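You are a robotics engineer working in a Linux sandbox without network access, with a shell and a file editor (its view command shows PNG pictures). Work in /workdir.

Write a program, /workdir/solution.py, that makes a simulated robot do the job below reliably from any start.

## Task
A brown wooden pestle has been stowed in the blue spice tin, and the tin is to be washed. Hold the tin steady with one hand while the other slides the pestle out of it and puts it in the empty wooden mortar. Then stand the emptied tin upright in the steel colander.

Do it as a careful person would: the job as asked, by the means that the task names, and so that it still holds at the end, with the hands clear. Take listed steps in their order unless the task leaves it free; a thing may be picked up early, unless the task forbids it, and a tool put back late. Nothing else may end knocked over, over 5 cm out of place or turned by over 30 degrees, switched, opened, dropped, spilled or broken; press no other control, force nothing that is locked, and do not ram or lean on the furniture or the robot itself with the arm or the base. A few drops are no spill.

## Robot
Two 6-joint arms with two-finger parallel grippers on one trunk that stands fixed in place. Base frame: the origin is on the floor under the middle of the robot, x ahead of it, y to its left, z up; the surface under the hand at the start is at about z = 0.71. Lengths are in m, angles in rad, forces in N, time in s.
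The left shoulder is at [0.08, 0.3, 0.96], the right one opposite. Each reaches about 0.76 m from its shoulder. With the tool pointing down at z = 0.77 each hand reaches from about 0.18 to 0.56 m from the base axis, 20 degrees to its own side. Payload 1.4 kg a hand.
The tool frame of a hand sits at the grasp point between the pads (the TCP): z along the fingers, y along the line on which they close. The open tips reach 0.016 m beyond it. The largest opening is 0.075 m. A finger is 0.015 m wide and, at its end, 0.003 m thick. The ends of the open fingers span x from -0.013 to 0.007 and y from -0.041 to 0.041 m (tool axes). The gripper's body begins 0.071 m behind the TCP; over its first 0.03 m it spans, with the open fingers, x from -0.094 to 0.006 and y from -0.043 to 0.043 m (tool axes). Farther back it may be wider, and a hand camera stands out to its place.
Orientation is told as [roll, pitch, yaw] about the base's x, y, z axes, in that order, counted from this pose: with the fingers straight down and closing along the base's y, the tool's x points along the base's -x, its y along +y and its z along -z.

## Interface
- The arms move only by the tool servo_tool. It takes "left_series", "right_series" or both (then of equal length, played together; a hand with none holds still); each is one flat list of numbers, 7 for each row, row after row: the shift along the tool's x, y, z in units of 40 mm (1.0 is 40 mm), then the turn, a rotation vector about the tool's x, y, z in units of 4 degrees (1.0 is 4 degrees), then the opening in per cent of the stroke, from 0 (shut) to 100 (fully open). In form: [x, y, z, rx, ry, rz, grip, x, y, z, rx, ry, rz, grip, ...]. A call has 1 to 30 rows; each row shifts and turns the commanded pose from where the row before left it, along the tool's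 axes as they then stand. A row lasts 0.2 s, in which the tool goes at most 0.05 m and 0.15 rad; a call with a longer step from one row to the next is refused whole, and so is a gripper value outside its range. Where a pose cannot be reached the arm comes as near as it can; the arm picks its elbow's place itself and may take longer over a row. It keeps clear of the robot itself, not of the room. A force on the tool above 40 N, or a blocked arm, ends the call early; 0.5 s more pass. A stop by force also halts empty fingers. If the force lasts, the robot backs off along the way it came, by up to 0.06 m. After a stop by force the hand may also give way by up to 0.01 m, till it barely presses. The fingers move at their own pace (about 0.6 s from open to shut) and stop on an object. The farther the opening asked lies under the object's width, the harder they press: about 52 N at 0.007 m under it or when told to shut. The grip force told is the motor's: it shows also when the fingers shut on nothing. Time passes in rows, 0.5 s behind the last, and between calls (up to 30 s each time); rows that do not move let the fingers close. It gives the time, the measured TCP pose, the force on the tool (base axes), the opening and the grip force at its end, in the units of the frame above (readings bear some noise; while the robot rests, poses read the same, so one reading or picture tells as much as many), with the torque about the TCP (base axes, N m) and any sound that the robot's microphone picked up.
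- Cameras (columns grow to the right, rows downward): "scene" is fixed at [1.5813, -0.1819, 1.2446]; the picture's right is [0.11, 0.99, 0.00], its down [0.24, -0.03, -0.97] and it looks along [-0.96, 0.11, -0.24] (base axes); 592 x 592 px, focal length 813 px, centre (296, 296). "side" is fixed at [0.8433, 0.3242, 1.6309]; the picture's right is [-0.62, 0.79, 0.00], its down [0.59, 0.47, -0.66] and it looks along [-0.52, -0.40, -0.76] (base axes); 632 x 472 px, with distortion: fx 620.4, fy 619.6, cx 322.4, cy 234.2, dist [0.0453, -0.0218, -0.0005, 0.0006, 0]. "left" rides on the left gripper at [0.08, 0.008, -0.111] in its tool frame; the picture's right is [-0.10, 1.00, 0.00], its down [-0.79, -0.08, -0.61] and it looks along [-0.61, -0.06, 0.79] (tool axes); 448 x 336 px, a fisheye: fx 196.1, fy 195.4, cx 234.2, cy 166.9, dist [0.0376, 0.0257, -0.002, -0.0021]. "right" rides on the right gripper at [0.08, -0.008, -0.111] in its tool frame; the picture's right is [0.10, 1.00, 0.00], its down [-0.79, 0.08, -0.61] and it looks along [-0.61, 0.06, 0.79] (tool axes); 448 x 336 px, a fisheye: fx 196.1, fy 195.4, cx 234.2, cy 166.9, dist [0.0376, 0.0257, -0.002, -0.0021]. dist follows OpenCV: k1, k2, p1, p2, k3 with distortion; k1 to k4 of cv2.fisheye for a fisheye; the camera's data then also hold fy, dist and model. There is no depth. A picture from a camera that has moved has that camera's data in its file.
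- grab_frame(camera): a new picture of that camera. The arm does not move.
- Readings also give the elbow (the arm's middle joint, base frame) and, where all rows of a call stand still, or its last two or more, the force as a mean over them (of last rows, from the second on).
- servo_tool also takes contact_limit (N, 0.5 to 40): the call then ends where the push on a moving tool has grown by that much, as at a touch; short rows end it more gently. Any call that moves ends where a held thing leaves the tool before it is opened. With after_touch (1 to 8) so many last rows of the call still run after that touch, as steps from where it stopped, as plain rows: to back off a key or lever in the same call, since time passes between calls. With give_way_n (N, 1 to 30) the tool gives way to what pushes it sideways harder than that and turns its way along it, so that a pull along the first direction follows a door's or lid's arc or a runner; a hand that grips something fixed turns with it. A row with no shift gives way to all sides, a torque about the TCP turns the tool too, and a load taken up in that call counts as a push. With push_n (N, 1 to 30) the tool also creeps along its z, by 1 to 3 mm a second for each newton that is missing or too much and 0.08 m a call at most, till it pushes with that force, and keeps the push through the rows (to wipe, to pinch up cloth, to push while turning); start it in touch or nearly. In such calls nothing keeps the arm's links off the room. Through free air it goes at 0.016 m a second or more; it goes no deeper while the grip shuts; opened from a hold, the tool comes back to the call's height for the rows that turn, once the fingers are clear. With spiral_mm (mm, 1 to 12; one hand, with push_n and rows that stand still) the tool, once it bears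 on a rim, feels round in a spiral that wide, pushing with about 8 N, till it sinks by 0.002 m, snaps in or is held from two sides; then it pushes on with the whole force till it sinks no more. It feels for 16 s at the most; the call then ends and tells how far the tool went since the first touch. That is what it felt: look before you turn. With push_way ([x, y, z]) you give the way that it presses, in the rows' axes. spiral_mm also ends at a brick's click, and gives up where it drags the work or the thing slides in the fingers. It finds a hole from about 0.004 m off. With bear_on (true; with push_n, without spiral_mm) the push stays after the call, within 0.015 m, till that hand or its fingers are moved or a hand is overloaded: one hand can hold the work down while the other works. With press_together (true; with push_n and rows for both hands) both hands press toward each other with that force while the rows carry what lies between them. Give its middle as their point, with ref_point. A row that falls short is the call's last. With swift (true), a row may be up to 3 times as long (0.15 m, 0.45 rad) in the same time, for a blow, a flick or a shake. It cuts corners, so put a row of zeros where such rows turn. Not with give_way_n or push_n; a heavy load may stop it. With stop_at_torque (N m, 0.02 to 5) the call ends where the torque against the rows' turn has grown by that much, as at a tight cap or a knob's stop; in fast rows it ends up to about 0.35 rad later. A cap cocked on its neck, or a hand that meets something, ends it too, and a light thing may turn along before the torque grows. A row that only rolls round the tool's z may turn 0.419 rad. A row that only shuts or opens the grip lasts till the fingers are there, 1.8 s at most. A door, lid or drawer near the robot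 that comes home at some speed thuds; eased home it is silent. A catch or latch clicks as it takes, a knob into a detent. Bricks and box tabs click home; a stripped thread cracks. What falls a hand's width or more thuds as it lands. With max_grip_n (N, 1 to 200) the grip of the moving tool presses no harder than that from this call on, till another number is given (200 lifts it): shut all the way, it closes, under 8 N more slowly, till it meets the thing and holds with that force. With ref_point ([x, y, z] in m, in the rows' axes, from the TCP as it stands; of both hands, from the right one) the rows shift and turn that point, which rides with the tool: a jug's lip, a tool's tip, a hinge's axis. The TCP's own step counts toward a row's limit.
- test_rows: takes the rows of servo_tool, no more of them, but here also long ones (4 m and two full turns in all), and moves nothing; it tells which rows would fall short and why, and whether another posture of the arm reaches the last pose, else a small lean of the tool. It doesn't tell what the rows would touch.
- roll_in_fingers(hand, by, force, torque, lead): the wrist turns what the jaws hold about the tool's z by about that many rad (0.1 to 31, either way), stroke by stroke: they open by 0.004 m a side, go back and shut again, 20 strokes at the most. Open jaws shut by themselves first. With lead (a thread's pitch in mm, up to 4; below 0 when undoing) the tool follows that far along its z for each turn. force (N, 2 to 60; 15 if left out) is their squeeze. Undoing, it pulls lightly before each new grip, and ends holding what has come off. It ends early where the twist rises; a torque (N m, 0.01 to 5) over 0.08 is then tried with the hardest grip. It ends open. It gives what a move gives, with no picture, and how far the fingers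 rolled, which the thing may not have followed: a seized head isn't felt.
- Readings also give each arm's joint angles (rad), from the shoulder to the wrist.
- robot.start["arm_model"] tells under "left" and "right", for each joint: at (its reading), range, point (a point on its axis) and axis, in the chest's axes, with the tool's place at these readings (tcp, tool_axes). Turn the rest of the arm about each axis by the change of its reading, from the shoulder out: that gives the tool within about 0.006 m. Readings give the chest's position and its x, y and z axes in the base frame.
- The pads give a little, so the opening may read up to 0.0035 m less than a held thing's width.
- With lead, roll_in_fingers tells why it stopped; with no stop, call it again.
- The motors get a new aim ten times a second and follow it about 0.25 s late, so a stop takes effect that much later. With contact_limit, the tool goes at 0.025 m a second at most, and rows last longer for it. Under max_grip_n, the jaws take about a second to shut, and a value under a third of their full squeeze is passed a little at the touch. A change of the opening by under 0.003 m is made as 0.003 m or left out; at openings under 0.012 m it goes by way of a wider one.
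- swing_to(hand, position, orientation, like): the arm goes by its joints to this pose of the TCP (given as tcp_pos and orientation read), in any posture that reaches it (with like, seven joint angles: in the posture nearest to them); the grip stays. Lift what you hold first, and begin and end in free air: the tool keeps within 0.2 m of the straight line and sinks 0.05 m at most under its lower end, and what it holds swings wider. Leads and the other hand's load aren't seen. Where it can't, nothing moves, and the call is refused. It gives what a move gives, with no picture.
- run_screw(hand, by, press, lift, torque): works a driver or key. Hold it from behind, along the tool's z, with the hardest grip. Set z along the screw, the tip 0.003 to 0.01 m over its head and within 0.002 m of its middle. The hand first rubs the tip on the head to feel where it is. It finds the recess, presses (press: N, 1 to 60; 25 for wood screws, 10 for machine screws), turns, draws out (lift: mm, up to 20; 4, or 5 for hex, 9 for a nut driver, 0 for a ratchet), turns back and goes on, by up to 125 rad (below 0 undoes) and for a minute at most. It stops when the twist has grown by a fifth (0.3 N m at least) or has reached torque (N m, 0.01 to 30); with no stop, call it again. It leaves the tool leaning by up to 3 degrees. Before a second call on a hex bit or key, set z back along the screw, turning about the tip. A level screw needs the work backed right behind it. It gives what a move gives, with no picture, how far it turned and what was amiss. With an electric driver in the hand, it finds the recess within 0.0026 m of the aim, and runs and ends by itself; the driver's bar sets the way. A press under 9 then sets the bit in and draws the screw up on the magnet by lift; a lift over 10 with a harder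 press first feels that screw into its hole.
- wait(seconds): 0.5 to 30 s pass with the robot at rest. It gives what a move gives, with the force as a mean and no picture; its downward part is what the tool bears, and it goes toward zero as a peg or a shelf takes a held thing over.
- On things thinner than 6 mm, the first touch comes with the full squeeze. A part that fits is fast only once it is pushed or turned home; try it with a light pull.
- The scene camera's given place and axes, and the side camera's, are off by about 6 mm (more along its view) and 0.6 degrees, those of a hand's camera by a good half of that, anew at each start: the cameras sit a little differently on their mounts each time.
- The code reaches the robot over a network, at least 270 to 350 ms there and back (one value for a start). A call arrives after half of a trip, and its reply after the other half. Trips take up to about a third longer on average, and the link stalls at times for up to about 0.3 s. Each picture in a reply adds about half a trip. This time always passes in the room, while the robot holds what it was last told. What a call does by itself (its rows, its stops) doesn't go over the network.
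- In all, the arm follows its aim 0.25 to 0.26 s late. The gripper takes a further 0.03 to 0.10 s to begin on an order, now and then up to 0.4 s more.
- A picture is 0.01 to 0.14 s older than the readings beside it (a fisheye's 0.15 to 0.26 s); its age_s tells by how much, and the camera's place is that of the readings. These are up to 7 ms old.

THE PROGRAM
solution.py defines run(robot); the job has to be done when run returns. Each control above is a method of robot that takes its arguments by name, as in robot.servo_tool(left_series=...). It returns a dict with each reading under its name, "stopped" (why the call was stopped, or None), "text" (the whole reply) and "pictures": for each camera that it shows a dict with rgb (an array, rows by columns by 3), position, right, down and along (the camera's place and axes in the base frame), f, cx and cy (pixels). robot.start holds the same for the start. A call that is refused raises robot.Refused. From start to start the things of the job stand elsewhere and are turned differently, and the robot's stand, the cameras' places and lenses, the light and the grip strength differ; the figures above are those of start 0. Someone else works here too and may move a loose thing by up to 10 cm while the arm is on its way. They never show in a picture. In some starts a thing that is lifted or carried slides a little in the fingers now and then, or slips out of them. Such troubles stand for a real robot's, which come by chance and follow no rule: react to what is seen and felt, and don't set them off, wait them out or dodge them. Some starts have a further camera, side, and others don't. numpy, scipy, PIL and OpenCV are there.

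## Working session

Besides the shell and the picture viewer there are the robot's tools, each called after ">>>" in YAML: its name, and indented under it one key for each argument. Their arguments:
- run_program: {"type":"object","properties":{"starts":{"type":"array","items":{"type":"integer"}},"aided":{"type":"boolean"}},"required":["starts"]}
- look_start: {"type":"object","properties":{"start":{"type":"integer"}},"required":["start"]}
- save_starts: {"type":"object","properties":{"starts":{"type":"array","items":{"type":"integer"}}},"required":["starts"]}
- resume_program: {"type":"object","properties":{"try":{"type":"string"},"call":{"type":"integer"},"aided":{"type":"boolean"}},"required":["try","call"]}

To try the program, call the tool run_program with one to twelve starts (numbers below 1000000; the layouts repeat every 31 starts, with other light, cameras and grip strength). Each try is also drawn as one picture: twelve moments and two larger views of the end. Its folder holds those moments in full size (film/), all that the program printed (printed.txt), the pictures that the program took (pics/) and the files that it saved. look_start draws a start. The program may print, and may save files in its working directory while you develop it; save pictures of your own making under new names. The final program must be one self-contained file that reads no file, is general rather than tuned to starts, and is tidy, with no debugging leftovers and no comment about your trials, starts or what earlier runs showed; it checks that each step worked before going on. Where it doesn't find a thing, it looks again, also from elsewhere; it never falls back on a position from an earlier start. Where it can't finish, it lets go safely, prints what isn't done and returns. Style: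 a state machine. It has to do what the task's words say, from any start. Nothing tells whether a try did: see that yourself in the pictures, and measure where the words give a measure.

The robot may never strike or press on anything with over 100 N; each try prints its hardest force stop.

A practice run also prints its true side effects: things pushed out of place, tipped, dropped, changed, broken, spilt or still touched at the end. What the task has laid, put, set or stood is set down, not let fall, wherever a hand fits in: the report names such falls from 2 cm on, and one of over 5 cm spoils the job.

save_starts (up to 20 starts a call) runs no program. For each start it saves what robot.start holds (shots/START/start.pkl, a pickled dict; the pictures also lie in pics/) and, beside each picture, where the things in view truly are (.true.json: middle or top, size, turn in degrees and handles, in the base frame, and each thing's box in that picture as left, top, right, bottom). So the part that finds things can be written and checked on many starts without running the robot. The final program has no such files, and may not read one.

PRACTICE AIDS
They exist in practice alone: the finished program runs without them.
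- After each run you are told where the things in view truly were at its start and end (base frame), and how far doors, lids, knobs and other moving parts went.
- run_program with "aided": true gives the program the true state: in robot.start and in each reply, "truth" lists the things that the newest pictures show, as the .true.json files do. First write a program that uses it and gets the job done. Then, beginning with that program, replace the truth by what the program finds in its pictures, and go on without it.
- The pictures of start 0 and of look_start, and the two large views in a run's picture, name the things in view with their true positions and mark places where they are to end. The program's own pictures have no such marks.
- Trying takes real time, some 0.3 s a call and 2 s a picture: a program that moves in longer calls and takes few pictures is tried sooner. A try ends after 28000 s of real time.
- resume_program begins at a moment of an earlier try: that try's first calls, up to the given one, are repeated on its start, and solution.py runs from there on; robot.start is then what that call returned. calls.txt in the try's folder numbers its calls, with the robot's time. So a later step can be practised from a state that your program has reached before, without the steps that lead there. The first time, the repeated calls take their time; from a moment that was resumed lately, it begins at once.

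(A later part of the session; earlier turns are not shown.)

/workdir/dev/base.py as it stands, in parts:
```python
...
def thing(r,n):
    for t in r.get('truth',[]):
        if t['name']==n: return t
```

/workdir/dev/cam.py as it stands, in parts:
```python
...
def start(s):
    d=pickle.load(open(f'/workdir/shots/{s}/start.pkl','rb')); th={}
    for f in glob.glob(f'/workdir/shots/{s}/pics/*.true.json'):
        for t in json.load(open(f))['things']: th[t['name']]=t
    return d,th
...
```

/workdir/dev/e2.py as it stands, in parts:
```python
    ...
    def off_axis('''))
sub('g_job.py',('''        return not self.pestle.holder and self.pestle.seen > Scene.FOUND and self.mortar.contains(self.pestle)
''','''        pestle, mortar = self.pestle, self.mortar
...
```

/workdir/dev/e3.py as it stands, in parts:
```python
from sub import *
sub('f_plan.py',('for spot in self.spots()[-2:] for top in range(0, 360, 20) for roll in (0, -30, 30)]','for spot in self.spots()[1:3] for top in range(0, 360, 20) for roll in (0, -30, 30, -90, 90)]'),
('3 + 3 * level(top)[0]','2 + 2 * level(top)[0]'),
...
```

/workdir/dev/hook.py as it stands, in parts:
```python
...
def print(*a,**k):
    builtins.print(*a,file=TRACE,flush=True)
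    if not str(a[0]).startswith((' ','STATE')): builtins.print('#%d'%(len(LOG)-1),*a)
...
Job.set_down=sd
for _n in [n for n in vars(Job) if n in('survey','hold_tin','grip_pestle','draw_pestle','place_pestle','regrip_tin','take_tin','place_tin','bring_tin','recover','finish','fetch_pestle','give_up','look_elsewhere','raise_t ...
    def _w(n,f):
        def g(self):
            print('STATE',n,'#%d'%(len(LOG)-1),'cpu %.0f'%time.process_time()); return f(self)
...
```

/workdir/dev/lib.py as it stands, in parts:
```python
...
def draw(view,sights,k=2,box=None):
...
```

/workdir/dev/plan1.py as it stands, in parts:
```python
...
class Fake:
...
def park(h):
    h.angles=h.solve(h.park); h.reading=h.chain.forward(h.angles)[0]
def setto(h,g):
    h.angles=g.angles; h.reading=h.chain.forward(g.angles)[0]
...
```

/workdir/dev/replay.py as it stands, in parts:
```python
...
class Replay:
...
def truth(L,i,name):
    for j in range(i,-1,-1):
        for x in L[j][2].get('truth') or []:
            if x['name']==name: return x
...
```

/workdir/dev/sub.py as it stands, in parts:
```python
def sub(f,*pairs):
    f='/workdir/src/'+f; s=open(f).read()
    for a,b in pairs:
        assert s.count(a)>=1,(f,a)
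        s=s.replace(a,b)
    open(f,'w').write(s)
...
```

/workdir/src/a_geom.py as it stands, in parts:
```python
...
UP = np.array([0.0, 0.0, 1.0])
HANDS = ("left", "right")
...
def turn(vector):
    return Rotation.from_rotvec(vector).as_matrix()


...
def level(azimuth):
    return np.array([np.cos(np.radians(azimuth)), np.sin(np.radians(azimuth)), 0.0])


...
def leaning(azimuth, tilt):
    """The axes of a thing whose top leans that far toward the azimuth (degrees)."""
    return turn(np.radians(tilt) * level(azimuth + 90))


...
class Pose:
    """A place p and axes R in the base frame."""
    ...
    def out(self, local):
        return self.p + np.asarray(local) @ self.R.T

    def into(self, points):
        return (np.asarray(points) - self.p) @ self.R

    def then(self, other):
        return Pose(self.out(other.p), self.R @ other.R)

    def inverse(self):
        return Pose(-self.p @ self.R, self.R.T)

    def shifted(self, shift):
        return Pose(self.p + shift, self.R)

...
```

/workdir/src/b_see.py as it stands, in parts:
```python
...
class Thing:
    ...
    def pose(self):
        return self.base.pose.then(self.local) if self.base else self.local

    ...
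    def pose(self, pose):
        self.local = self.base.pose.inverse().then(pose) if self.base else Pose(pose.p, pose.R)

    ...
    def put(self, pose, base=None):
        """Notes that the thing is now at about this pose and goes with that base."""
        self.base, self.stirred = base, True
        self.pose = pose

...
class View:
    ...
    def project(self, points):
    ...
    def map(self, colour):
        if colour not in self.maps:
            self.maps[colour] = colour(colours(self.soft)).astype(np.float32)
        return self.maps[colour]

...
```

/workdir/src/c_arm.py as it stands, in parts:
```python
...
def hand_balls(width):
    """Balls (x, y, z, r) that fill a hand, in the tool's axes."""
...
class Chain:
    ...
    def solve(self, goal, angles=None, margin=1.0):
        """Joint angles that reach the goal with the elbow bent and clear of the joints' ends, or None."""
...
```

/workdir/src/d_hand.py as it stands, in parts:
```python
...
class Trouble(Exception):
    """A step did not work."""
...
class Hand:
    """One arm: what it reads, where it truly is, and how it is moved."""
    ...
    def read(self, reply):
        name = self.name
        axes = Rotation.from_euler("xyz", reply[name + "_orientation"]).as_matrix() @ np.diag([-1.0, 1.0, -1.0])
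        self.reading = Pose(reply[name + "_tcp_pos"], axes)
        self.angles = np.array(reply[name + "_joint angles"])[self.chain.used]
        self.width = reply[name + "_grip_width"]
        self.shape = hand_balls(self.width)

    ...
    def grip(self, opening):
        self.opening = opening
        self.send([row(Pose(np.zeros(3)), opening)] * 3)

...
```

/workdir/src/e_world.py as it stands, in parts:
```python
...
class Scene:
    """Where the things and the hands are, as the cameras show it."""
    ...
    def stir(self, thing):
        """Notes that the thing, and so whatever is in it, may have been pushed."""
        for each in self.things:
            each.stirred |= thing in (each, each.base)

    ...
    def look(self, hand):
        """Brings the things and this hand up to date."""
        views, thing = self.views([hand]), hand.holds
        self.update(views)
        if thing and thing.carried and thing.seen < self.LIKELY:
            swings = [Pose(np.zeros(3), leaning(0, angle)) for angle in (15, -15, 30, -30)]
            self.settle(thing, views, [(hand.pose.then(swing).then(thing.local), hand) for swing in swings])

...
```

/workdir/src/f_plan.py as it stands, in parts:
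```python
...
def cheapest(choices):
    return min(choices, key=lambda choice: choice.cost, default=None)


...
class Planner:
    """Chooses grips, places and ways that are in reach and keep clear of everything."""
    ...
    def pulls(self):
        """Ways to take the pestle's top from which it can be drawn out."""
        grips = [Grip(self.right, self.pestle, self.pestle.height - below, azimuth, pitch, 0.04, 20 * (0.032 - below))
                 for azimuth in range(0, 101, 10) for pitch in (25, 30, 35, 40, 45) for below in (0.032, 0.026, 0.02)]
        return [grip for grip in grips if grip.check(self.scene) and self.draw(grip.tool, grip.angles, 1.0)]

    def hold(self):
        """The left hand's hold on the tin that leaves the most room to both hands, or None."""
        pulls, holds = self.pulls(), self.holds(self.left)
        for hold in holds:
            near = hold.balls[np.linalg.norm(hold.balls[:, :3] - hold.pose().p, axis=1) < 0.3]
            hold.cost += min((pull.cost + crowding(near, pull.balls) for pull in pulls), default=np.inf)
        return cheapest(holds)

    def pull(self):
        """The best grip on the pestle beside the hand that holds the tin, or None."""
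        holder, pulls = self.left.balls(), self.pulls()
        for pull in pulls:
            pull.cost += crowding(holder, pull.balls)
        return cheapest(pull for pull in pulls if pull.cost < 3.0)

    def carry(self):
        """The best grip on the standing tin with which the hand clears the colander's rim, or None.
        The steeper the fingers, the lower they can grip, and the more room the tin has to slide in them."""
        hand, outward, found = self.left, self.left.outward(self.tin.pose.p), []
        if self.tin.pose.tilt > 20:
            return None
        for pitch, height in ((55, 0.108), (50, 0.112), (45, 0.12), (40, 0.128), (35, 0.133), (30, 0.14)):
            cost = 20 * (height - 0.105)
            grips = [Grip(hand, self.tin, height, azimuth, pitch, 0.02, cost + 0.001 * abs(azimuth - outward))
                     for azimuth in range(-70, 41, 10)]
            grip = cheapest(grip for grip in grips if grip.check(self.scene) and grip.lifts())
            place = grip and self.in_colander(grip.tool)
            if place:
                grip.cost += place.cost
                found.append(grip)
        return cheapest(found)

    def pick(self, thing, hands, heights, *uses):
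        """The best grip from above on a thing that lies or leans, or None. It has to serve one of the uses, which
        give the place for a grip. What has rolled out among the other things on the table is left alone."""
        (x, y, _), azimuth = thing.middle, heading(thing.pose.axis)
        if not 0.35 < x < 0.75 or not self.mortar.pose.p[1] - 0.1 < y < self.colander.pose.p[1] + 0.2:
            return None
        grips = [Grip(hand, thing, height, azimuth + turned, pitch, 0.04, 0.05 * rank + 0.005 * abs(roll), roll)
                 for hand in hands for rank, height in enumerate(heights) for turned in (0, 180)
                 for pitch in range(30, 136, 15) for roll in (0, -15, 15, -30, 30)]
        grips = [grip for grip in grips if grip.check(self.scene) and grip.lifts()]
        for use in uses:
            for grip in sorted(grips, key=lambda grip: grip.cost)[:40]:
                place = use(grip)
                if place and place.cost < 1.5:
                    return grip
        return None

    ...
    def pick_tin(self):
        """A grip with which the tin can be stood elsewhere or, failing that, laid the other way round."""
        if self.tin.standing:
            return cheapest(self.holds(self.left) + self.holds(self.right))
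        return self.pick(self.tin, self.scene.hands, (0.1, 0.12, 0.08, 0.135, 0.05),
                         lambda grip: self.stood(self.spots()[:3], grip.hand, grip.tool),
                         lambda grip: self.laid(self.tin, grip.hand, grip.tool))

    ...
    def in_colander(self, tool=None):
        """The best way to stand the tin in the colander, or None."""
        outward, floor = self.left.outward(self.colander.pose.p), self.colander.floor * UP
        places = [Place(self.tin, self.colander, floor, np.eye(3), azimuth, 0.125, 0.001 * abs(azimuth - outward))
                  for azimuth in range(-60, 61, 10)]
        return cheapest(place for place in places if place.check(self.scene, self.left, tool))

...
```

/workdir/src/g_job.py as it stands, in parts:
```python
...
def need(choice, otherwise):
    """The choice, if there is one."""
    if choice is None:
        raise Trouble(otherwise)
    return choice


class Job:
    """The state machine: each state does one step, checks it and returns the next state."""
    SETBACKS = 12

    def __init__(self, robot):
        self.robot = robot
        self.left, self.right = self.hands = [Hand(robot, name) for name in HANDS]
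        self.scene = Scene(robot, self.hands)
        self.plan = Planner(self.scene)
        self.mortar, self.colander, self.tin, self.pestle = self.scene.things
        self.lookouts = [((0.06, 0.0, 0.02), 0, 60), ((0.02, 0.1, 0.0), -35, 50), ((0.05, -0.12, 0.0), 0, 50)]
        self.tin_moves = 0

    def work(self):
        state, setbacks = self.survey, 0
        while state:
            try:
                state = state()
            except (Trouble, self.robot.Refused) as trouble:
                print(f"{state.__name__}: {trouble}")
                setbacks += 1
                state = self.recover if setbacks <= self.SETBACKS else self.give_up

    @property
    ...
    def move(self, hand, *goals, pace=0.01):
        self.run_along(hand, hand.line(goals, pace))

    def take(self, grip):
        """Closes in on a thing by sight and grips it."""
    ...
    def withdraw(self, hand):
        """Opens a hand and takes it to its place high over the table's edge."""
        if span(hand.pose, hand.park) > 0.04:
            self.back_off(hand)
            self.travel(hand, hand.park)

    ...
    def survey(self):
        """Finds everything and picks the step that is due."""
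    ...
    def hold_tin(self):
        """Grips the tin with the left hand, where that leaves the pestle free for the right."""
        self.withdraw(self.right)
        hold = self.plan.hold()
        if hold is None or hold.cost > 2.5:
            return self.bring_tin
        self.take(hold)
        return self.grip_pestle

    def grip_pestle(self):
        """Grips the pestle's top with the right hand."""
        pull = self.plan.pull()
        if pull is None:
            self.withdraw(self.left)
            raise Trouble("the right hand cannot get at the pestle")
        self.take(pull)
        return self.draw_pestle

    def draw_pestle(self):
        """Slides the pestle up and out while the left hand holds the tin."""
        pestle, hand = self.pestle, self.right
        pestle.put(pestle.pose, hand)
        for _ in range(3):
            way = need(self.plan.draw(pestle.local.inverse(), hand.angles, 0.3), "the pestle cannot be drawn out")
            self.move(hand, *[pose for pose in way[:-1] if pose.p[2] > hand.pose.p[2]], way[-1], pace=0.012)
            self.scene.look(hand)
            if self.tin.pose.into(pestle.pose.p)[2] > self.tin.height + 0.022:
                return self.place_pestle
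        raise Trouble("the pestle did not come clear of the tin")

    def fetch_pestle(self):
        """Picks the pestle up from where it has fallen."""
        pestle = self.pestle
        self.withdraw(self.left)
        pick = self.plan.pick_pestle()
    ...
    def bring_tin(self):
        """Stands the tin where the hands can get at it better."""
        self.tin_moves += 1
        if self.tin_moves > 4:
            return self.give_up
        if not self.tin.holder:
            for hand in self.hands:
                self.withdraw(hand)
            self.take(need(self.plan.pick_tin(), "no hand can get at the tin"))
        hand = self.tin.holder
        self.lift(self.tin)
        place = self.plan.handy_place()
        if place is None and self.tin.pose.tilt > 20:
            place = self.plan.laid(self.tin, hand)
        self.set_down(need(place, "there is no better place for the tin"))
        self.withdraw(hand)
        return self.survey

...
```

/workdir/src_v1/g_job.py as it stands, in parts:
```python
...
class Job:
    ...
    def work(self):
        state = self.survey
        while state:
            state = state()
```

View /workdir/dev/m1.png

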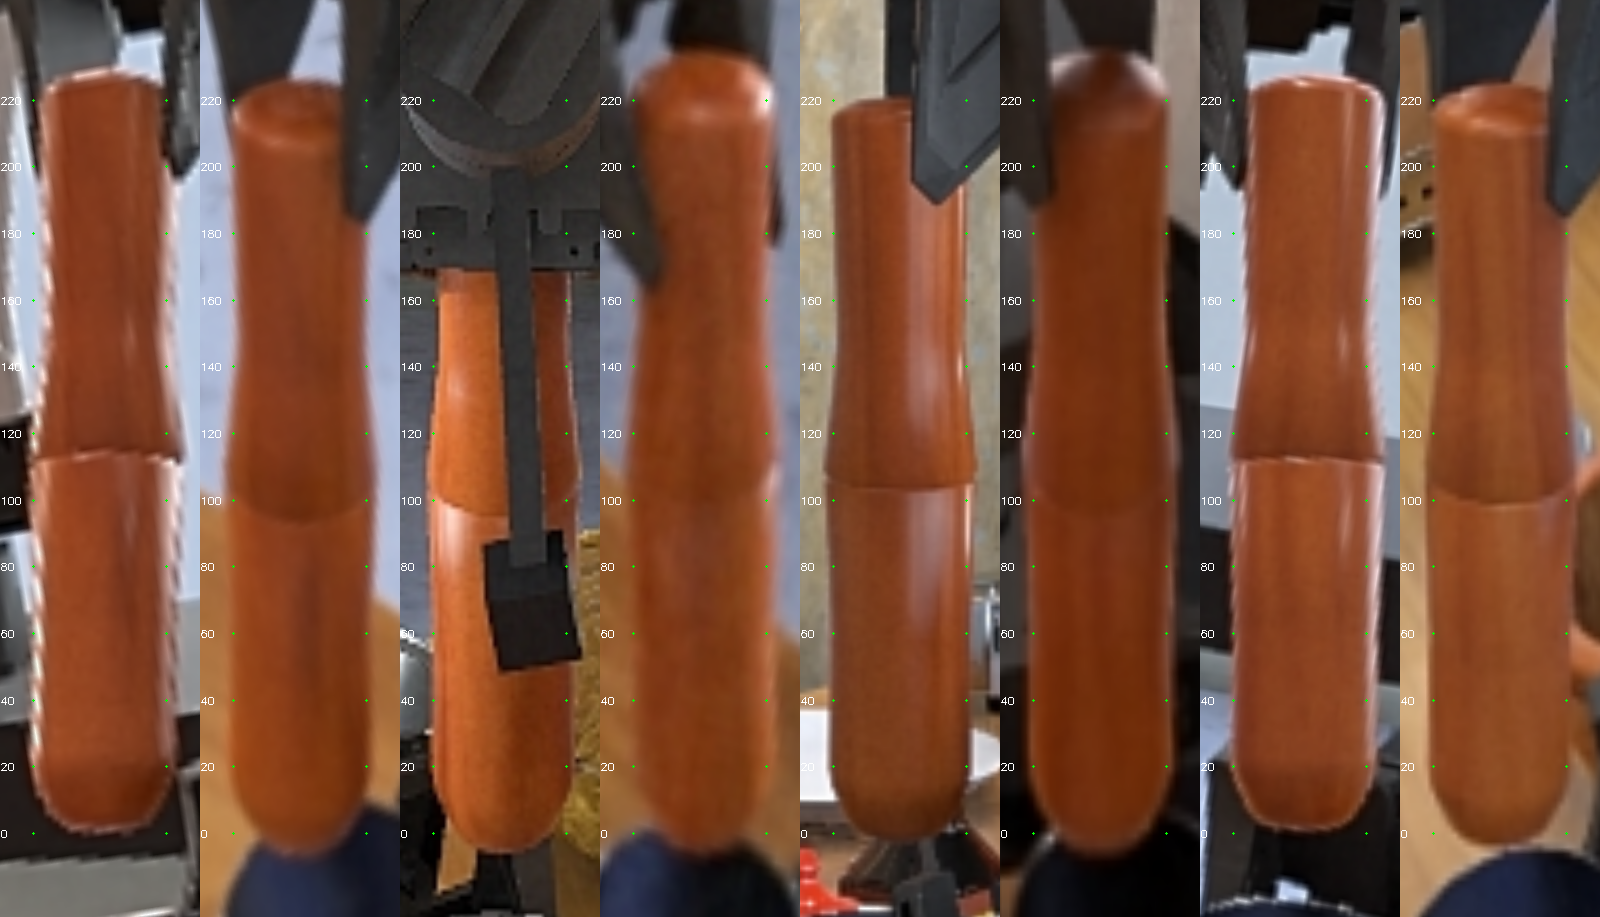

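```bash
cd /workdir/dev; paste <(sed 's/.*hold/hold/; s/ carry.*//; s/ mortar.*//' plan_before.txt) <(sed 's/ \[.*hold/ hold/; s/ t .*//' plan_after.txt) | sed "s/'//g"
cat > rp4.py <<'E'
# perception only, driven by the log, up to the first grip of the right hand; draws the believed fingertips at the last look
from replay import *
import lib
_fit=fit
def fit_(S):
    global LAST
    _fit(S); LAST=S
lib.fit=fit_
rows=[]
for run in sys.argv[1:]:
    R=Replay(run); H=[Hand(R,n) for n in HANDS]; S=Scene(R,H); L=R.L
    while True:
        n,k,r=L[R.i+1]
        if n=='servo_tool':
            R.i+=1; h=H['right_series' in k]; h.read(r); g=k[h.name+'_series'][-1]
            if g==0 and h is H[1]: break
            if g==0 and not h.holds: h.holds,S.tin.holder=S.tin,h; S.stir(S.tin)
        else:
            cams=[]
            while L[R.i+1+len(cams)][0]=='grab_frame' and L[R.i+1+len(cams)][1]['camera'] not in cams: cams.append(L[R.i+1+len(cams)][1]['camera'])
            hs=[h for h in H if h.name in cams]
            S.survey() if len(hs)==2 else S.look(hs[0])
            keep=(LAST,H[1].pose,H[1].width,np.round(1000*H[1].error.p),np.round(1000*H[1].pose.into(S.pestle.pose.out([0,0,.192]))),np.round(1000*(S.pestle.middle-truth(L,R.i,'wooden pestle')['centre'])),round(S.pestle.pose.tilt),round(S.pestle.seen,2))
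    print(run,*keep[3:]); ims=[]; SS,pose,width=keep[:3]
    for v in list({id(s.view):s.view for s in SS}.values()):
        own=v.lens.get('model')=='fisheye'; w,k=(120,2) if own else (45,4)
        v.screen=None; im=draw(v,SS,k)
        for side in(-1,1):
            P=v.project(pose.out([[0.006,side*width/2,-0.03],[0.006,side*width/2,0.014],[-0.001,side*width/2,0.016],[-0.007,side*width/2,0.012],[-0.039,side*width/2,-0.024]]))
            cv2.polylines(im,[((P+.5)*k).astype(np.int32)],False,(255,255,0),1)
        p=v.project(pose.p).astype(int); x0,y0=max(0,p[0]-w)*k,max(0,p[1]-w)*k
        ims.append(cv2.resize(im[y0:y0+2*w*k,x0:x0+2*w*k],(330,330)))
    rows.append(np.hstack(ims))
cv2.imwrite('m1.png',np.hstack([np.vstack(rows[::2]),np.vstack(rows[1::2])]))
E
python rp4.py 018_start211 018_start204 018_start203 016_start7 016_start19 016_start107 016_start104 016_start5
```

```text
hold 5 0.09 1.14 pull 50 45 0.02 10	0 hold 5 0.09 1.03 pull 50 45 0.02 11 mortar (30, -120, 0.05) carry (-10, 55, 0.19)
hold -10 0.09 1.55 pull 60 25 0.02 6	1 hold -15 0.09 1.61 pull 50 25 0.02 6 mortar (0, -90, 0.09) carry (-10, 40, 0.89)
hold 10 0.09 1.13 pull 70 45 0.02 9	2 hold 20 0.09 1.13 pull 60 45 0.02 10 mortar (40, -140, 0.03) carry (-30, 50, 0.28)
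hold 0 0.09 1.51 pull 50 40 0.02 9	3 hold -5 0.09 1.45 pull 50 35 0.02 8 mortar (10, -110, 0.06) carry (-20, 35, 1.16)
hold 5 0.09 1.08 pull 50 45 0.02 11	4 hold 10 0.09 1.06 pull 50 45 0.02 11 mortar (30, -120, 0.06) carry (-10, 55, 0.16)
hold 0 0.09 1.35 pull 50 40 0.02 9	5 hold -5 0.09 1.34 pull 60 30 0.02 7 mortar (30, -90, 0.07) carry (-10, 45, 0.53)
hold -5 0.09 1.09 pull 50 45 0.02 10	6 hold 0 0.09 1.03 pull 40 45 0.02 11 mortar (10, -110, 0.07) carry (-40, 55, 0.23)
hold -15 0.09 1.22 pull 30 45 0.02 10	7 hold -25 0.09 1.20 pull 30 40 0.02 9 mortar (20, -100, 0.07) carry (-30, 45, 0.55)
hold 0 0.09 1.69 pull 40 45 0.02 10	8 hold 0 0.09 1.66 pull 40 45 0.02 12 mortar (40, -140, 0.04) carry None
hold -15 0.09 1.59 pull 50 25 0.02 6	9 hold -15 0.09 1.41 pull 50 25 0.02 8 mortar (10, -110, 0.06) carry (-20, 35, 1.17)
hold 0 0.09 1.29 pull 50 45 0.02 10	10 hold -5 0.09 1.29 pull 40 45 0.02 9 mortar (40, -110, 0.06) carry (-20, 55, 0.21)
hold 25 0.09 1.27 pull 70 45 0.02 11	11 hold 25 0.09 1.20 pull 70 45 0.02 11 mortar (30, -150, 0.03) carry (-60, 55, 0.20)
hold -65 0.1 0.79 pull 80 25 0.032 8	12 hold -15 0.09 1.16 pull 50 35 0.02 8 mortar (0, -120, 0.06) carry (-30, 50, 0.24)
hold 5 0.09 1.08 pull 50 45 0.02 11	13 hold 0 0.09 1.02 pull 40 45 0.02 12 mortar (30, -120, 0.05) carry (-20, 55, 0.24)
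hold 5 0.09 1.04 pull 50 45 0.02 11	14 hold 10 0.09 0.97 pull 50 45 0.02 12 mortar (40, -110, 0.07) carry (-20, 55, 0.21)
hold 15 0.09 1.02 pull 60 45 0.02 12	15 hold 15 0.09 1.06 pull 60 45 0.02 10 mortar (40, -110, 0.05) carry (-70, 55, 0.22)
hold -25 0.115 4.42 no pull	16 hold -20 0.115 3.63 pull 10 45 0.02 -3 mortar (30, -150, 0.03) carry None
hold 5 0.09 1.08 pull 50 45 0.02 11	17 hold 0 0.09 0.99 pull 40 45 0.02 12 mortar (20, -100, 0.07) carry (-10, 55, 0.13)
hold -65 0.1 0.70 pull 80 25 0.032 8	18 hold -70 0.115 1.05 pull 80 25 0.032 5 mortar (0, -90, 0.09) carry (-30, 45, 0.45)
hold 5 0.09 0.99 pull 50 45 0.02 12	19 hold 10 0.09 0.99 pull 50 45 0.02 12 mortar (50, -130, 0.06) carry (-20, 55, 0.22)
hold -15 0.09 1.05 pull 30 45 0.02 11	20 hold -5 0.09 1.02 pull 60 35 0.02 10 mortar (20, -100, 0.06) carry (-30, 55, 0.19)
hold -35 0.09 1.20 pull 10 45 0.02 10	21 hold -35 0.09 1.14 pull 10 45 0.02 10 mortar (10, -140, 0.06) carry None
hold -25 0.09 1.14 pull 20 45 0.02 11	22 hold -20 0.09 1.15 pull 20 45 0.02 10 mortar (20, -160, 0.02) carry (-30, 30, 1.47)
hold 5 0.09 1.14 pull 50 45 0.02 10	23 hold 5 0.09 1.06 pull 50 45 0.02 10 mortar (10, -110, 0.07) carry (-20, 50, 0.41)
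hold 5 0.09 1.09 pull 50 45 0.02 10	24 hold 10 0.09 1.05 pull 50 45 0.02 12 mortar (30, -120, 0.06) carry (-30, 50, 0.25)
hold -55 0.1 0.65 pull 90 25 0.032 8	25 hold 10 0.09 0.95 pull 50 45 0.02 13 mortar (30, -120, 0.05) carry (-30, 55, 0.10)
hold 0 0.09 1.15 pull 50 45 0.02 10	26 hold 10 0.09 1.05 pull 50 45 0.02 11 mortar (0, -120, 0.06) carry (-20, 45, 0.50)
hold 5 0.09 1.13 pull 50 45 0.02 10	27 hold 10 0.09 0.99 pull 50 45 0.02 12 mortar (30, -120, 0.05) carry (-30, 50, 0.32)
hold 10 0.09 1.23 pull 70 45 0.02 8	28 hold 0 0.09 1.05 pull 40 45 0.02 11 mortar (30, -150, 0.01) carry (-20, 40, 0.77)
hold -25 0.09 1.11 pull 30 45 0.02 9	29 hold -20 0.09 1.05 pull 20 45 0.02 11 mortar (50, -130, 0.02) carry (-30, 45, 0.66)
hold 5 0.09 1.04 pull 50 45 0.02 11	30 hold 0 0.09 1.04 pull 40 45 0.02 11 mortar (30, -120, 0.04) carry (-30, 55, 0.17)
018_start211 [  6.   3. -14.] [-10.  -3.  16.] [ 1.  6. -0.] 2 0.59
018_start204 [ 1.  3. -5.] [-9. -2. -3.] [-6. -2. -0.] 3 0.44
018_start203 [ 5.  1. -2.] [ 5. -2. 16.] [-3.  0. -0.] 4 0.36
016_start7 [  7.  -4. -21.] [ 7. -1. 11.] [ 2.  5. -0.] 2 0.55
016_start19 [ 8. -8. -6.] [11. -1. 12.] [ 3. -3. -0.] 3 0.4
016_start107 [ 3. 15.  8.] [11.  1. 11.] [ 2.  1. -0.] 1 0.55
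016_start104 [-3.  3. -5.] [11.  1. 13.] [-1.  6. -1.] 6 0.49
016_start5 [ 8. -2. -5.] [12. -1.  8.] [ 4. -7. -0.] 2 0.45
```

View /workdir/dev/m1.png

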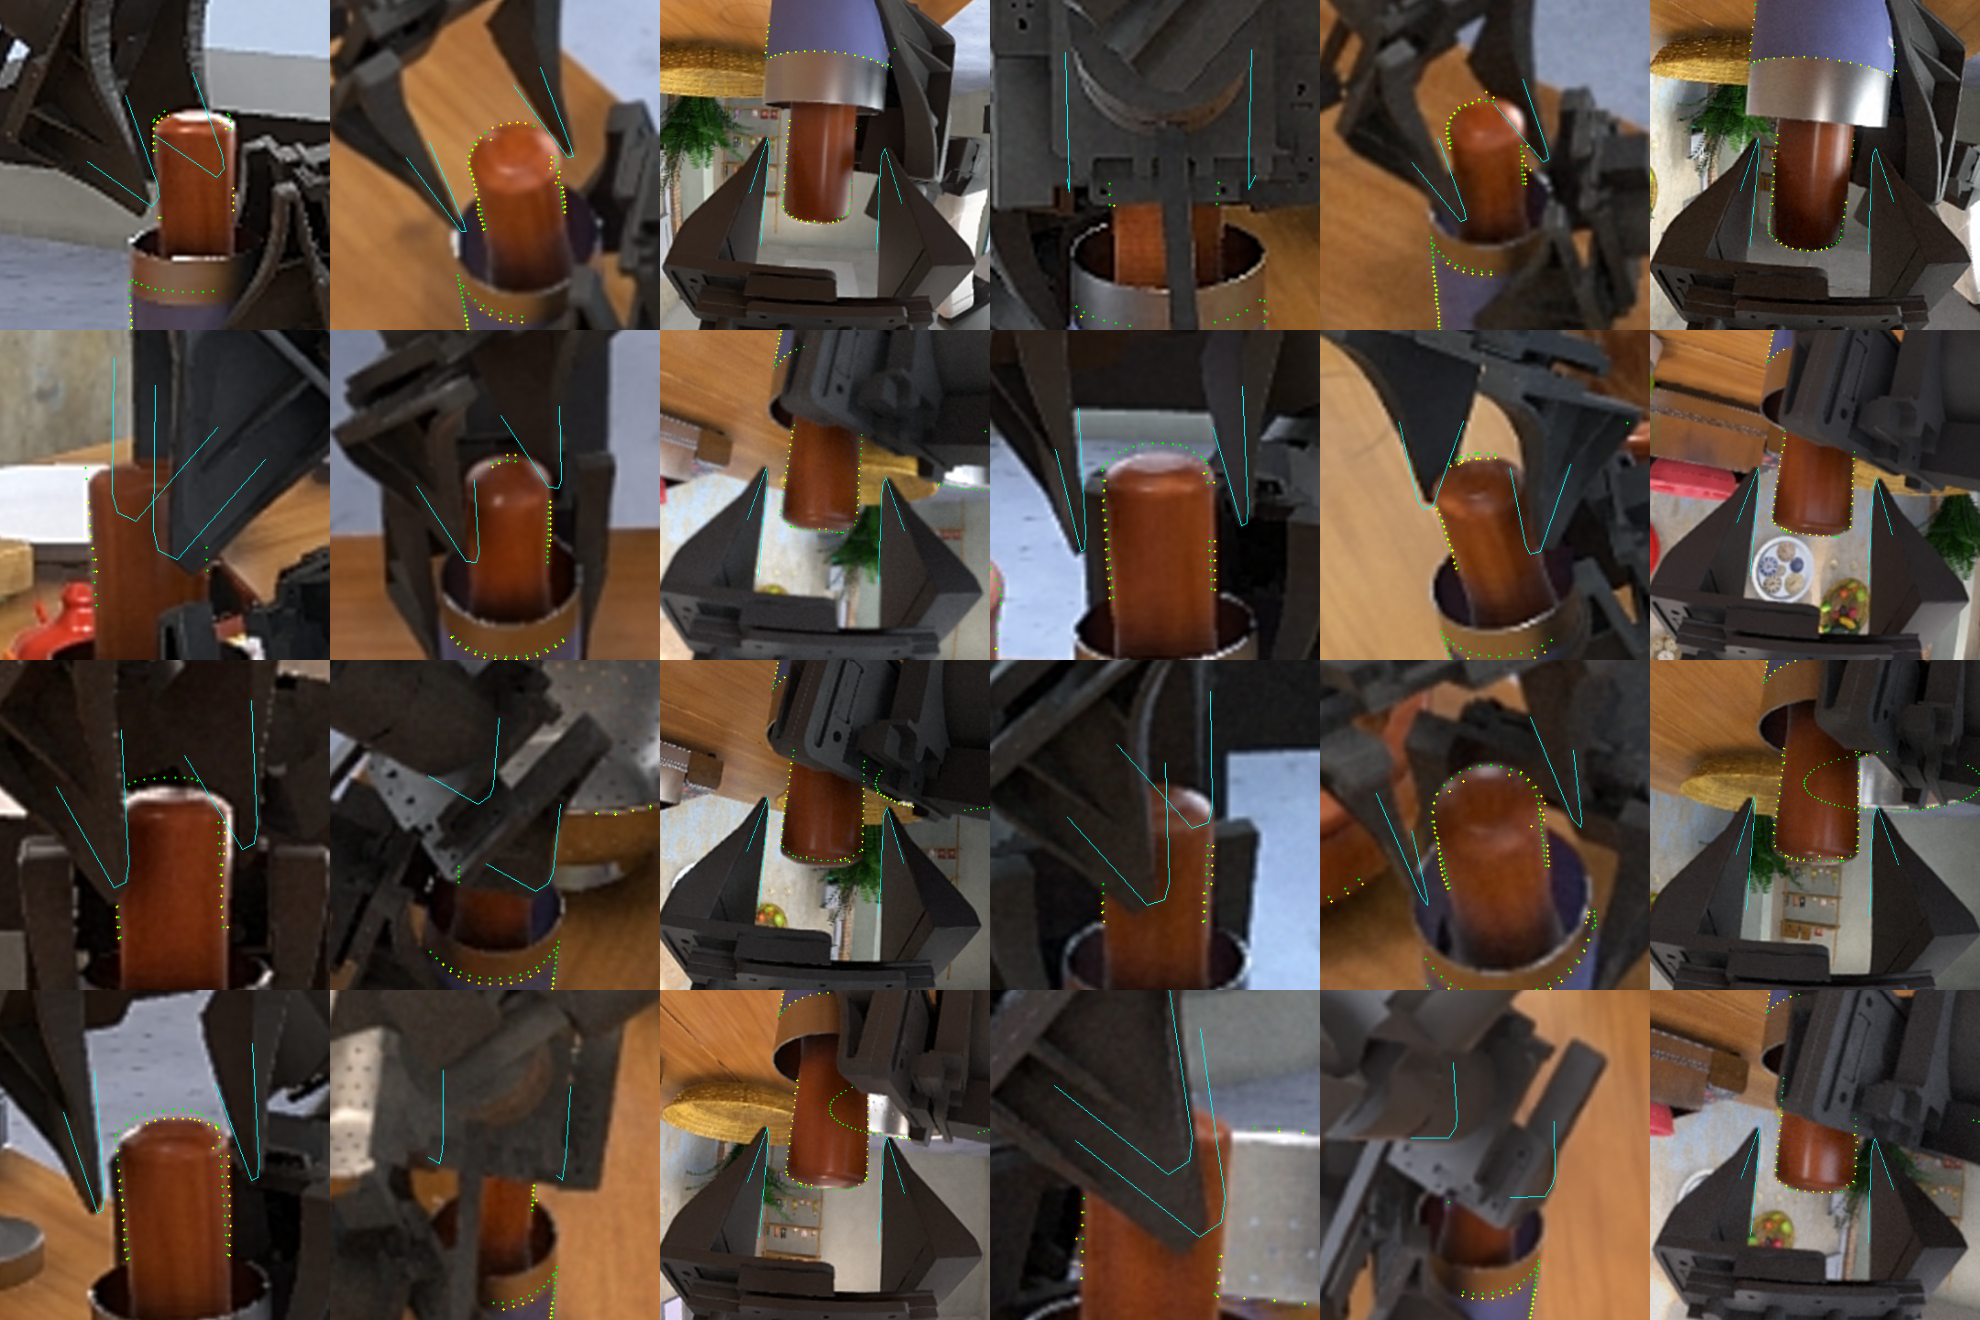

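```bash
cd /workdir/dev; cat > plan2.py <<'E'
from plan1 import *
rng=np.random.default_rng(0)
for s in map(int,sys.argv[1:]):
    d,th=start(s); R=Fake(d); H=[Hand(R,n) for n in HANDS]; S=Scene(R,H); P=Planner(S); l,r=H; S.survey(); park(r); out=[]
    def lean(az): S.pestle.put(Pose(S.tin.pose.p+0.004*UP-0.008*level(az),leaning(az,8.5)),S.tin)
    S.pestle.put(Pose(S.tin.pose.p+0.004*UP),S.tin); park(l); g0=P.hold()
    for az in range(0,360,60):
        lean(az); setto(l,g0); l.shape=hand_balls(0.068); p0=P.pull()
        park(l); g=P.hold()
        if g is None: out.append('none'); continue
        setto(l,g); l.reading=l.reading.shifted(0.004*(UP+g.pose().axis)); l.angles=l.solve(l.reading,l.angles,0); l.shape=hand_balls(0.068); p=P.pull()
        out.append('%s>%d/%.1f/%s'%(p0 and '%.1f'%p0.cost,g.azimuth,g.cost,p and '%.1f'%p.cost))
    print(s,*out,flush=True)
E
(python plan2.py 25 1 3 8 > p1a.txt & python plan2.py 18 21 22 0 > p1b.txt; wait); cat p1a.txt p1b.txt
```

```text
25 0.2>-45/0.2/0.3 0.6>20/0.7/0.8 None>35/1.4/1.0 None>-30/2.9/None 1.8>-55/0.7/0.7 0.5>-50/0.2/0.2
1 0.7>-15/0.9/0.9 2.1>-10/2.1/None None>5/5.0/None None>-20/6.7/None 1.7>-15/1.9/2.7 0.5>-15/0.8/0.8
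3 0.5>0/0.8/0.7 1.3>0/1.4/1.9 None>10/4.0/None None>-5/4.2/None 1.7>-10/1.9/2.3 0.5>0/0.8/0.8
8 0.4>0/1.2/0.5 1.1>0/1.8/1.5 None>0/5.5/None None>0/4.4/None 1.4>-5/2.2/1.8 0.5>0/1.3/0.7
18 0.2>-50/0.2/0.5 1.1>20/0.8/0.9 None>25/2.6/None None>-65/2.7/None 1.1>-65/0.6/0.6 0.3>-55/0.2/0.3
21 0.4>-35/0.5/0.6 2.1>-15/1.9/2.0 None>-15/6.4/None 2.8>-30/2.9/None 0.6>-35/0.9/0.9 0.2>-35/0.5/0.4
22 0.3>-30/0.5/0.6 2.0>0/1.3/1.5 None>5/4.6/None None>-40/3.4/None 0.7>-40/0.8/0.9 0.3>-40/0.4/0.3
0 0.2>5/0.4/0.3 0.7>20/0.8/0.8 None>25/2.7/None None>0/4.3/None 1.7>0/1.8/2.2 0.4>5/0.7/0.6
```

```bash
cd /workdir/dev; cat cover.py; cat inject.py inj1.py layouts.txt | cut -c1-200
```

```text
from plan1 import *
rng=np.random.default_rng(0); res=[]
for s in map(int,sys.argv[1:]):
    d,th=start(s); R=Fake(d); H=[Hand(R,n) for n in HANDS]; S=Scene(R,H); P=Planner(S); l,r=H; S.survey(); park(l); park(r)
    S.pestle.put(S.mortar.pose.then(Pose([0.02,0,0.03],leaning(180,48))),S.mortar); t0=S.tin.pose.p.copy()
    for k in range(8):
        while True:
            a=rng.uniform(0,360); mid=t0+rng.uniform(0,0.4)*(S.colander.pose.p-t0)+np.r_[rng.normal(0,0.06,2),0.035]
            S.tin.put(Pose(mid-0.08*level(a),leaning(a,90)))
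            if min(x.gap(S.tin.balls()) for x in (S.mortar,S.colander))>0 and mid[0]>0.4: break
        t=time.time(); g=P.pick_tin(); t1=time.time()
        g2=g; g=g and P.stood(P.spots()[:3],g.hand,g.tool); lay=g2 and not g and P.laid(S.tin,g2.hand,g2.tool)
        print(s,mid[:2].round(2),round(a),'direct' if g else 'any' if g2 else 'NONE',g2 and (g2.hand.name,g2.height,round(g2.azimuth-heading(S.tin.pose.axis)),g2.pitch,g2.roll,'%.2f'%g2.cost),'%.1f'%(t1-t),lay and (round(heading(lay.R[:,2])),round(lay.cost,2)),flush=True)
    S.tin.put(Pose(t0)); S.pestle.put(Pose(t0),S.tin); p=cheapest(P.pulls()); m=P.laid(S.pestle,r,p.tool); print('pestle laid',m and (round(heading(m.R[:,2])),m.azimuth,m.cost))

# development only: let the thing fall at a chosen moment
STATE=['']
for _n in ('draw_pestle','place_pestle','place_tin','take_tin','bring_tin','fetch_pestle','recover','survey'):
    def _w(n,f):
        def g(self):
            STATE[0]=n; return f(self)
        g.__name__=n; setattr(Job,n,g)
    _w(_n,getattr(Job,_n))
def layout():
    c=[x for x in LOG[0][2]['truth'] if x['name']=='wooden mortar'][0]['centre']
    return min(LAYOUTS,key=lambda k:np.hypot(LAYOUTS[k][0]-c[0],LAYOUTS[k][1]-c[1]))
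_follow2=Hand.follow
def follow2(self,path,**o):
    inj=INJECT.get(layout())
    if inj and inj[0]==STATE[0] and self.holds and self.holds.carried and len(path)>8:
        INJECT.pop(layout()); n=max(1,int(len(path)*inj[1]))
        st=_follow2(self,path[:n],**o)
        if st: return st
        self.send([row(Pose(np.zeros(3)),min(OPEN,self.width+0.012))]*2); self.send([row(Pose(np.zeros(3)),0.0)]*3)
        print('injected',inj,np.round(self.holds.pose.p,3),self.width); return 'the held thing left the tool'
    return _follow2(self,path,**o)
Hand.follow=follow2
INJECT={2:('place_tin',.5),7:('place_tin',.35),12:('place_tin',.35),25:('place_tin',.4),20:('place_tin',.35),18:('place_tin',.4),26:('place_tin',.3),16:('place_pestle',.45),22:('place_pestle',.45)}
NOSIDE={25,18,26,28,17,29}
_init=Scene.__init__
def init(self,robot,hands):
    if layout() in NOSIDE: robot.start=dict(robot.start,pictures={k:v for k,v in robot.start['pictures'].items() if k!='side'})
    _init(self,robot,hands)
Scene.__init__=init
LAYOUTS={0: [0.514, -0.242], 1: [0.611, -0.189], 2: [0.63, -0.314], 3: [0.591, -0.285], 4: [0.601, -0.299], 5: [0.613, -0.217], 6: [0.506, -0.252], 7: [0.492, -0.195], 8: [0.511, -0.277], 9: [0.723, -
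```

```bash
cd /workdir/dev; python - <<'E'
from sub import *
sub('f_plan.py',
('''        """The best grip on the standing tin with which the hand clears the colander's rim, or None.
''','''        """The best grip on the tin with which the hand clears the colander's rim, or None.
'''),
('''        if self.tin.pose.tilt > 20:
            return None
''','''        if self.tin.pose.tilt > 20:
            return self.pick(self.tin, [hand], (0.11, 0.12, 0.135), lambda grip: self.in_colander(grip.tool))
'''),
('''        if not 0.35 < x < 0.75 or not self.mortar.pose.p[1] - 0.1 < y < self.colander.pose.p[1] + 0.2:
''','''        if thing.lying and not (0.33 < x < 0.75 and self.mortar.pose.p[1] - 0.1 < y < self.colander.pose.p[1] + 0.2):
'''))
sub('g_job.py',
('''        if hold is None or hold.cost > 2.5:
            return self.bring_tin
''','''        if hold is None or hold.cost > 2.0:
            return self.make_room
'''),
('''        if pull is None:
            self.withdraw(self.left)
            raise Trouble("the right hand cannot get at the pestle")
        self.take(pull)
        return self.draw_pestle
''','''        if pull is None:
            return self.make_room
        self.take(pull)
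        return self.draw_pestle

    def make_room(self):
        """The two hands do not fit side by side: either the pestle leans the wrong way or the tin stands awkwardly."""
        self.withdraw(self.left)
        top = self.tin.pose.into(self.pestle.pose.out(self.pestle.height * UP))
        return self.straighten_pestle if np.hypot(top[0], top[1]) > 0.012 else self.bring_tin

    def straighten_pestle(self):
        """Stands the pestle upright in the middle of the tin."""
        self.detour()
        hand, pestle = self.right, self.pestle
        self.take(need(cheapest(self.plan.pulls()), "the right hand cannot get at the pestle"))
        upright = Pose(self.tin.pose.out(self.tin.floor * UP), turn(np.cross(pestle.pose.axis, UP)) @ pestle.pose.R)
        self.move(hand, upright.then(pestle.pose.inverse().then(hand.pose)), pace=0.004)
        pestle.put(upright, self.tin)
        self.withdraw(hand)
        return self.survey
'''),
('''        self.tin_moves += 1
        if self.tin_moves > 4:
            return self.give_up
''','''        self.detour()
'''),
('''        self.tin_moves = 0
''','''        self.setbacks = 0
'''),
('''        state, setbacks = self.survey, 0
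        while state:
            try:
                state = state()
            except (Trouble, self.robot.Refused) as trouble:
                print(f"{state.__name__}: {trouble}")
                setbacks += 1
                state = self.recover if setbacks <= self.SETBACKS else self.give_up
''','''        state = self.survey
        while state:
            if state in (self.recover, self.straighten_pestle, self.bring_tin):
                self.setbacks += 1
                if self.setbacks > self.SETBACKS:
                    state = self.give_up
            try:
                state = state()
            except (Trouble, self.robot.Refused) as trouble:
                print(f"{state.__name__}: {trouble}")
                state = self.recover
'''),
('''        self.detour()
''',''),
('''        self.setbacks = 0
''',''),
('''        state = self.survey
        while state:
''','''        state, setbacks = self.survey, 0
        while state:
'''),
('''            if state in (self.recover, self.straighten_pestle, self.bring_tin):
                self.setbacks += 1
                if self.setbacks > self.SETBACKS:
                    state = self.give_up
''','''            setbacks += state in (self.recover, self.straighten_pestle, self.bring_tin)
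            if setbacks > self.SETBACKS:
                state = self.give_up
'''),
('SETBACKS = 12','SETBACKS = 14  # how many fresh starts and detours it makes before it gives up'))
E
sed -i "s/'look_elsewhere','raise_tin')/'look_elsewhere','make_room','straighten_pestle')/" hook.py
cat > cover2.py <<'E'
from plan1 import *
for s in map(int,sys.argv[1:]):
    d,th=start(s); R=Fake(d); H=[Hand(R,n) for n in HANDS]; S=Scene(R,H); P=Planner(S); l,r=H; S.survey(); park(l); park(r)
    S.pestle.put(S.mortar.pose.then(Pose([0.02,0,0.03],leaning(180,48))),S.mortar); c=S.colander.pose.p
    for tilt,off,z in((36,0.055,0.107),(62,0.02,0.09)):
        out=[]
        for a in range(0,360,45):
            Rr=leaning(a,tilt); S.tin.put(Pose(c+off*level(a)+z*UP-0.08*Rr[:,2],Rr),S.colander)
            g=P.carry(); k='D'
            if g is None: g=P.pick_tin(); k='t'
            out.append('%d:%s'%(a,'--' if g is None else k+g.hand.name[0]+'%d/%d/%.1f'%(1000*g.height,g.pitch,g.cost)))
        print(s,c[:2].round(2),tilt,*out,flush=True)
E
(python cover2.py 17 0 5 16 > p1a.txt & python cover2.py 15 20 25 22 > p1b.txt; wait); cat p1a.txt p1b.txt
```

```text
17 [0.4  0.25] 36 0:Dl135/75/0.3 45:Dl135/75/0.3 90:Dl110/90/0.2 135:Dl110/45/0.2 180:Dl110/45/0.3 225:Dl110/45/0.1 270:Dl110/90/0.2 315:Dl135/75/0.3
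17 [0.4  0.25] 62 0:tl100/75/0.1 45:tl100/75/0.1 90:tl100/90/0.0 135:tl100/75/0.0 180:tl100/75/0.0 225:tl100/75/0.0 270:tl100/75/0.1 315:tl100/75/0.1
0 [0.45 0.18] 36 0:Dl135/75/0.3 45:Dl135/75/0.3 90:Dl110/45/0.2 135:Dl110/45/0.2 180:Dl110/45/0.2 225:Dl110/45/0.2 270:Dl110/90/0.3 315:Dl135/75/0.3
0 [0.45 0.18] 62 0:tl100/75/0.1 45:tl100/75/0.1 90:tl120/45/0.3 135:tl120/45/0.3 180:tl120/45/0.3 225:tr120/60/0.2 270:tl100/75/0.1 315:tl100/75/0.1
5 [0.49 0.23] 36 0:tl100/45/0.2 45:Dl120/75/0.3 90:Dl110/90/0.2 135:Dl110/45/0.1 180:Dl110/45/0.2 225:Dl110/45/0.1 270:Dl135/75/0.3 315:Dl120/75/0.3
5 [0.49 0.23] 62 0:tl100/75/0.1 45:tl100/75/0.1 90:tl100/90/0.0 135:tl100/75/0.0 180:tl100/75/0.0 225:tl100/75/0.0 270:tl100/75/0.1 315:tl100/75/0.1
16 [0.58 0.07] 36 0:tl100/45/0.2 45:tl100/45/0.4 90:Dl135/75/0.8 135:-- 180:tr120/45/0.2 225:Dl135/75/0.8 270:tr120/30/0.2 315:tl100/45/0.2
16 [0.58 0.07] 62 0:-- 45:tl120/60/0.4 90:tl120/60/0.9 135:-- 180:tr120/45/0.3 225:tr120/60/0.2 270:tl120/60/0.4 315:--
15 [0.39 0.26] 36 0:Dl110/90/0.3 45:Dl110/90/0.2 90:Dl110/90/0.2 135:Dl110/60/0.1 180:Dl110/60/0.2 225:Dl110/60/0.1 270:Dl110/90/0.2 315:Dl110/90/0.2
15 [0.39 0.26] 62 0:tl100/75/0.1 45:tl100/75/0.1 90:tl100/75/0.1 135:tl100/75/0.0 180:tl100/75/0.0 225:tl100/75/0.0 270:tl100/75/0.1 315:tl100/75/0.1
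20 [0.49 0.33] 36 0:tl100/45/0.2 45:Dl120/75/0.3 90:Dl135/75/0.3 135:Dl110/45/0.1 180:Dl110/45/0.2 225:Dl110/45/0.1 270:Dl110/90/0.3 315:Dl120/75/0.3
20 [0.49 0.33] 62 0:tl100/75/0.1 45:tl100/75/0.1 90:tl100/90/0.1 135:tl100/75/0.0 180:tl100/75/0.0 225:tl100/75/0.0 270:tl100/90/0.0 315:tl100/75/0.1
25 [0.47 0.39] 36 0:Dl120/75/0.3 45:Dl120/75/0.3 90:Dl135/75/0.3 135:Dl110/45/0.1 180:Dl110/45/0.2 225:Dl110/45/0.1 270:Dl110/90/0.3 315:Dl135/75/0.3
25 [0.47 0.39] 62 0:tl100/75/0.1 45:tl100/75/0.1 90:tl100/75/0.1 135:tl100/75/0.0 180:tl100/75/0.0 225:tl100/75/0.0 270:tl100/90/0.0 315:tl100/75/0.1
22 [0.54 0.23] 36 0:tl100/45/0.2 45:Dl135/75/0.8 90:Dl135/75/0.5 135:Dl135/30/0.2 180:Dl135/30/0.2 225:Dl135/30/0.2 270:Dl135/75/0.5 315:tl100/45/0.2
22 [0.54 0.23] 62 0:tl120/60/0.1 45:tl120/60/0.1 90:tl100/75/0.2 135:tl100/75/0.0 180:tl100/75/0.0 225:tl100/75/0.0 270:tl100/75/0.3 315:tl120/60/0.1
```

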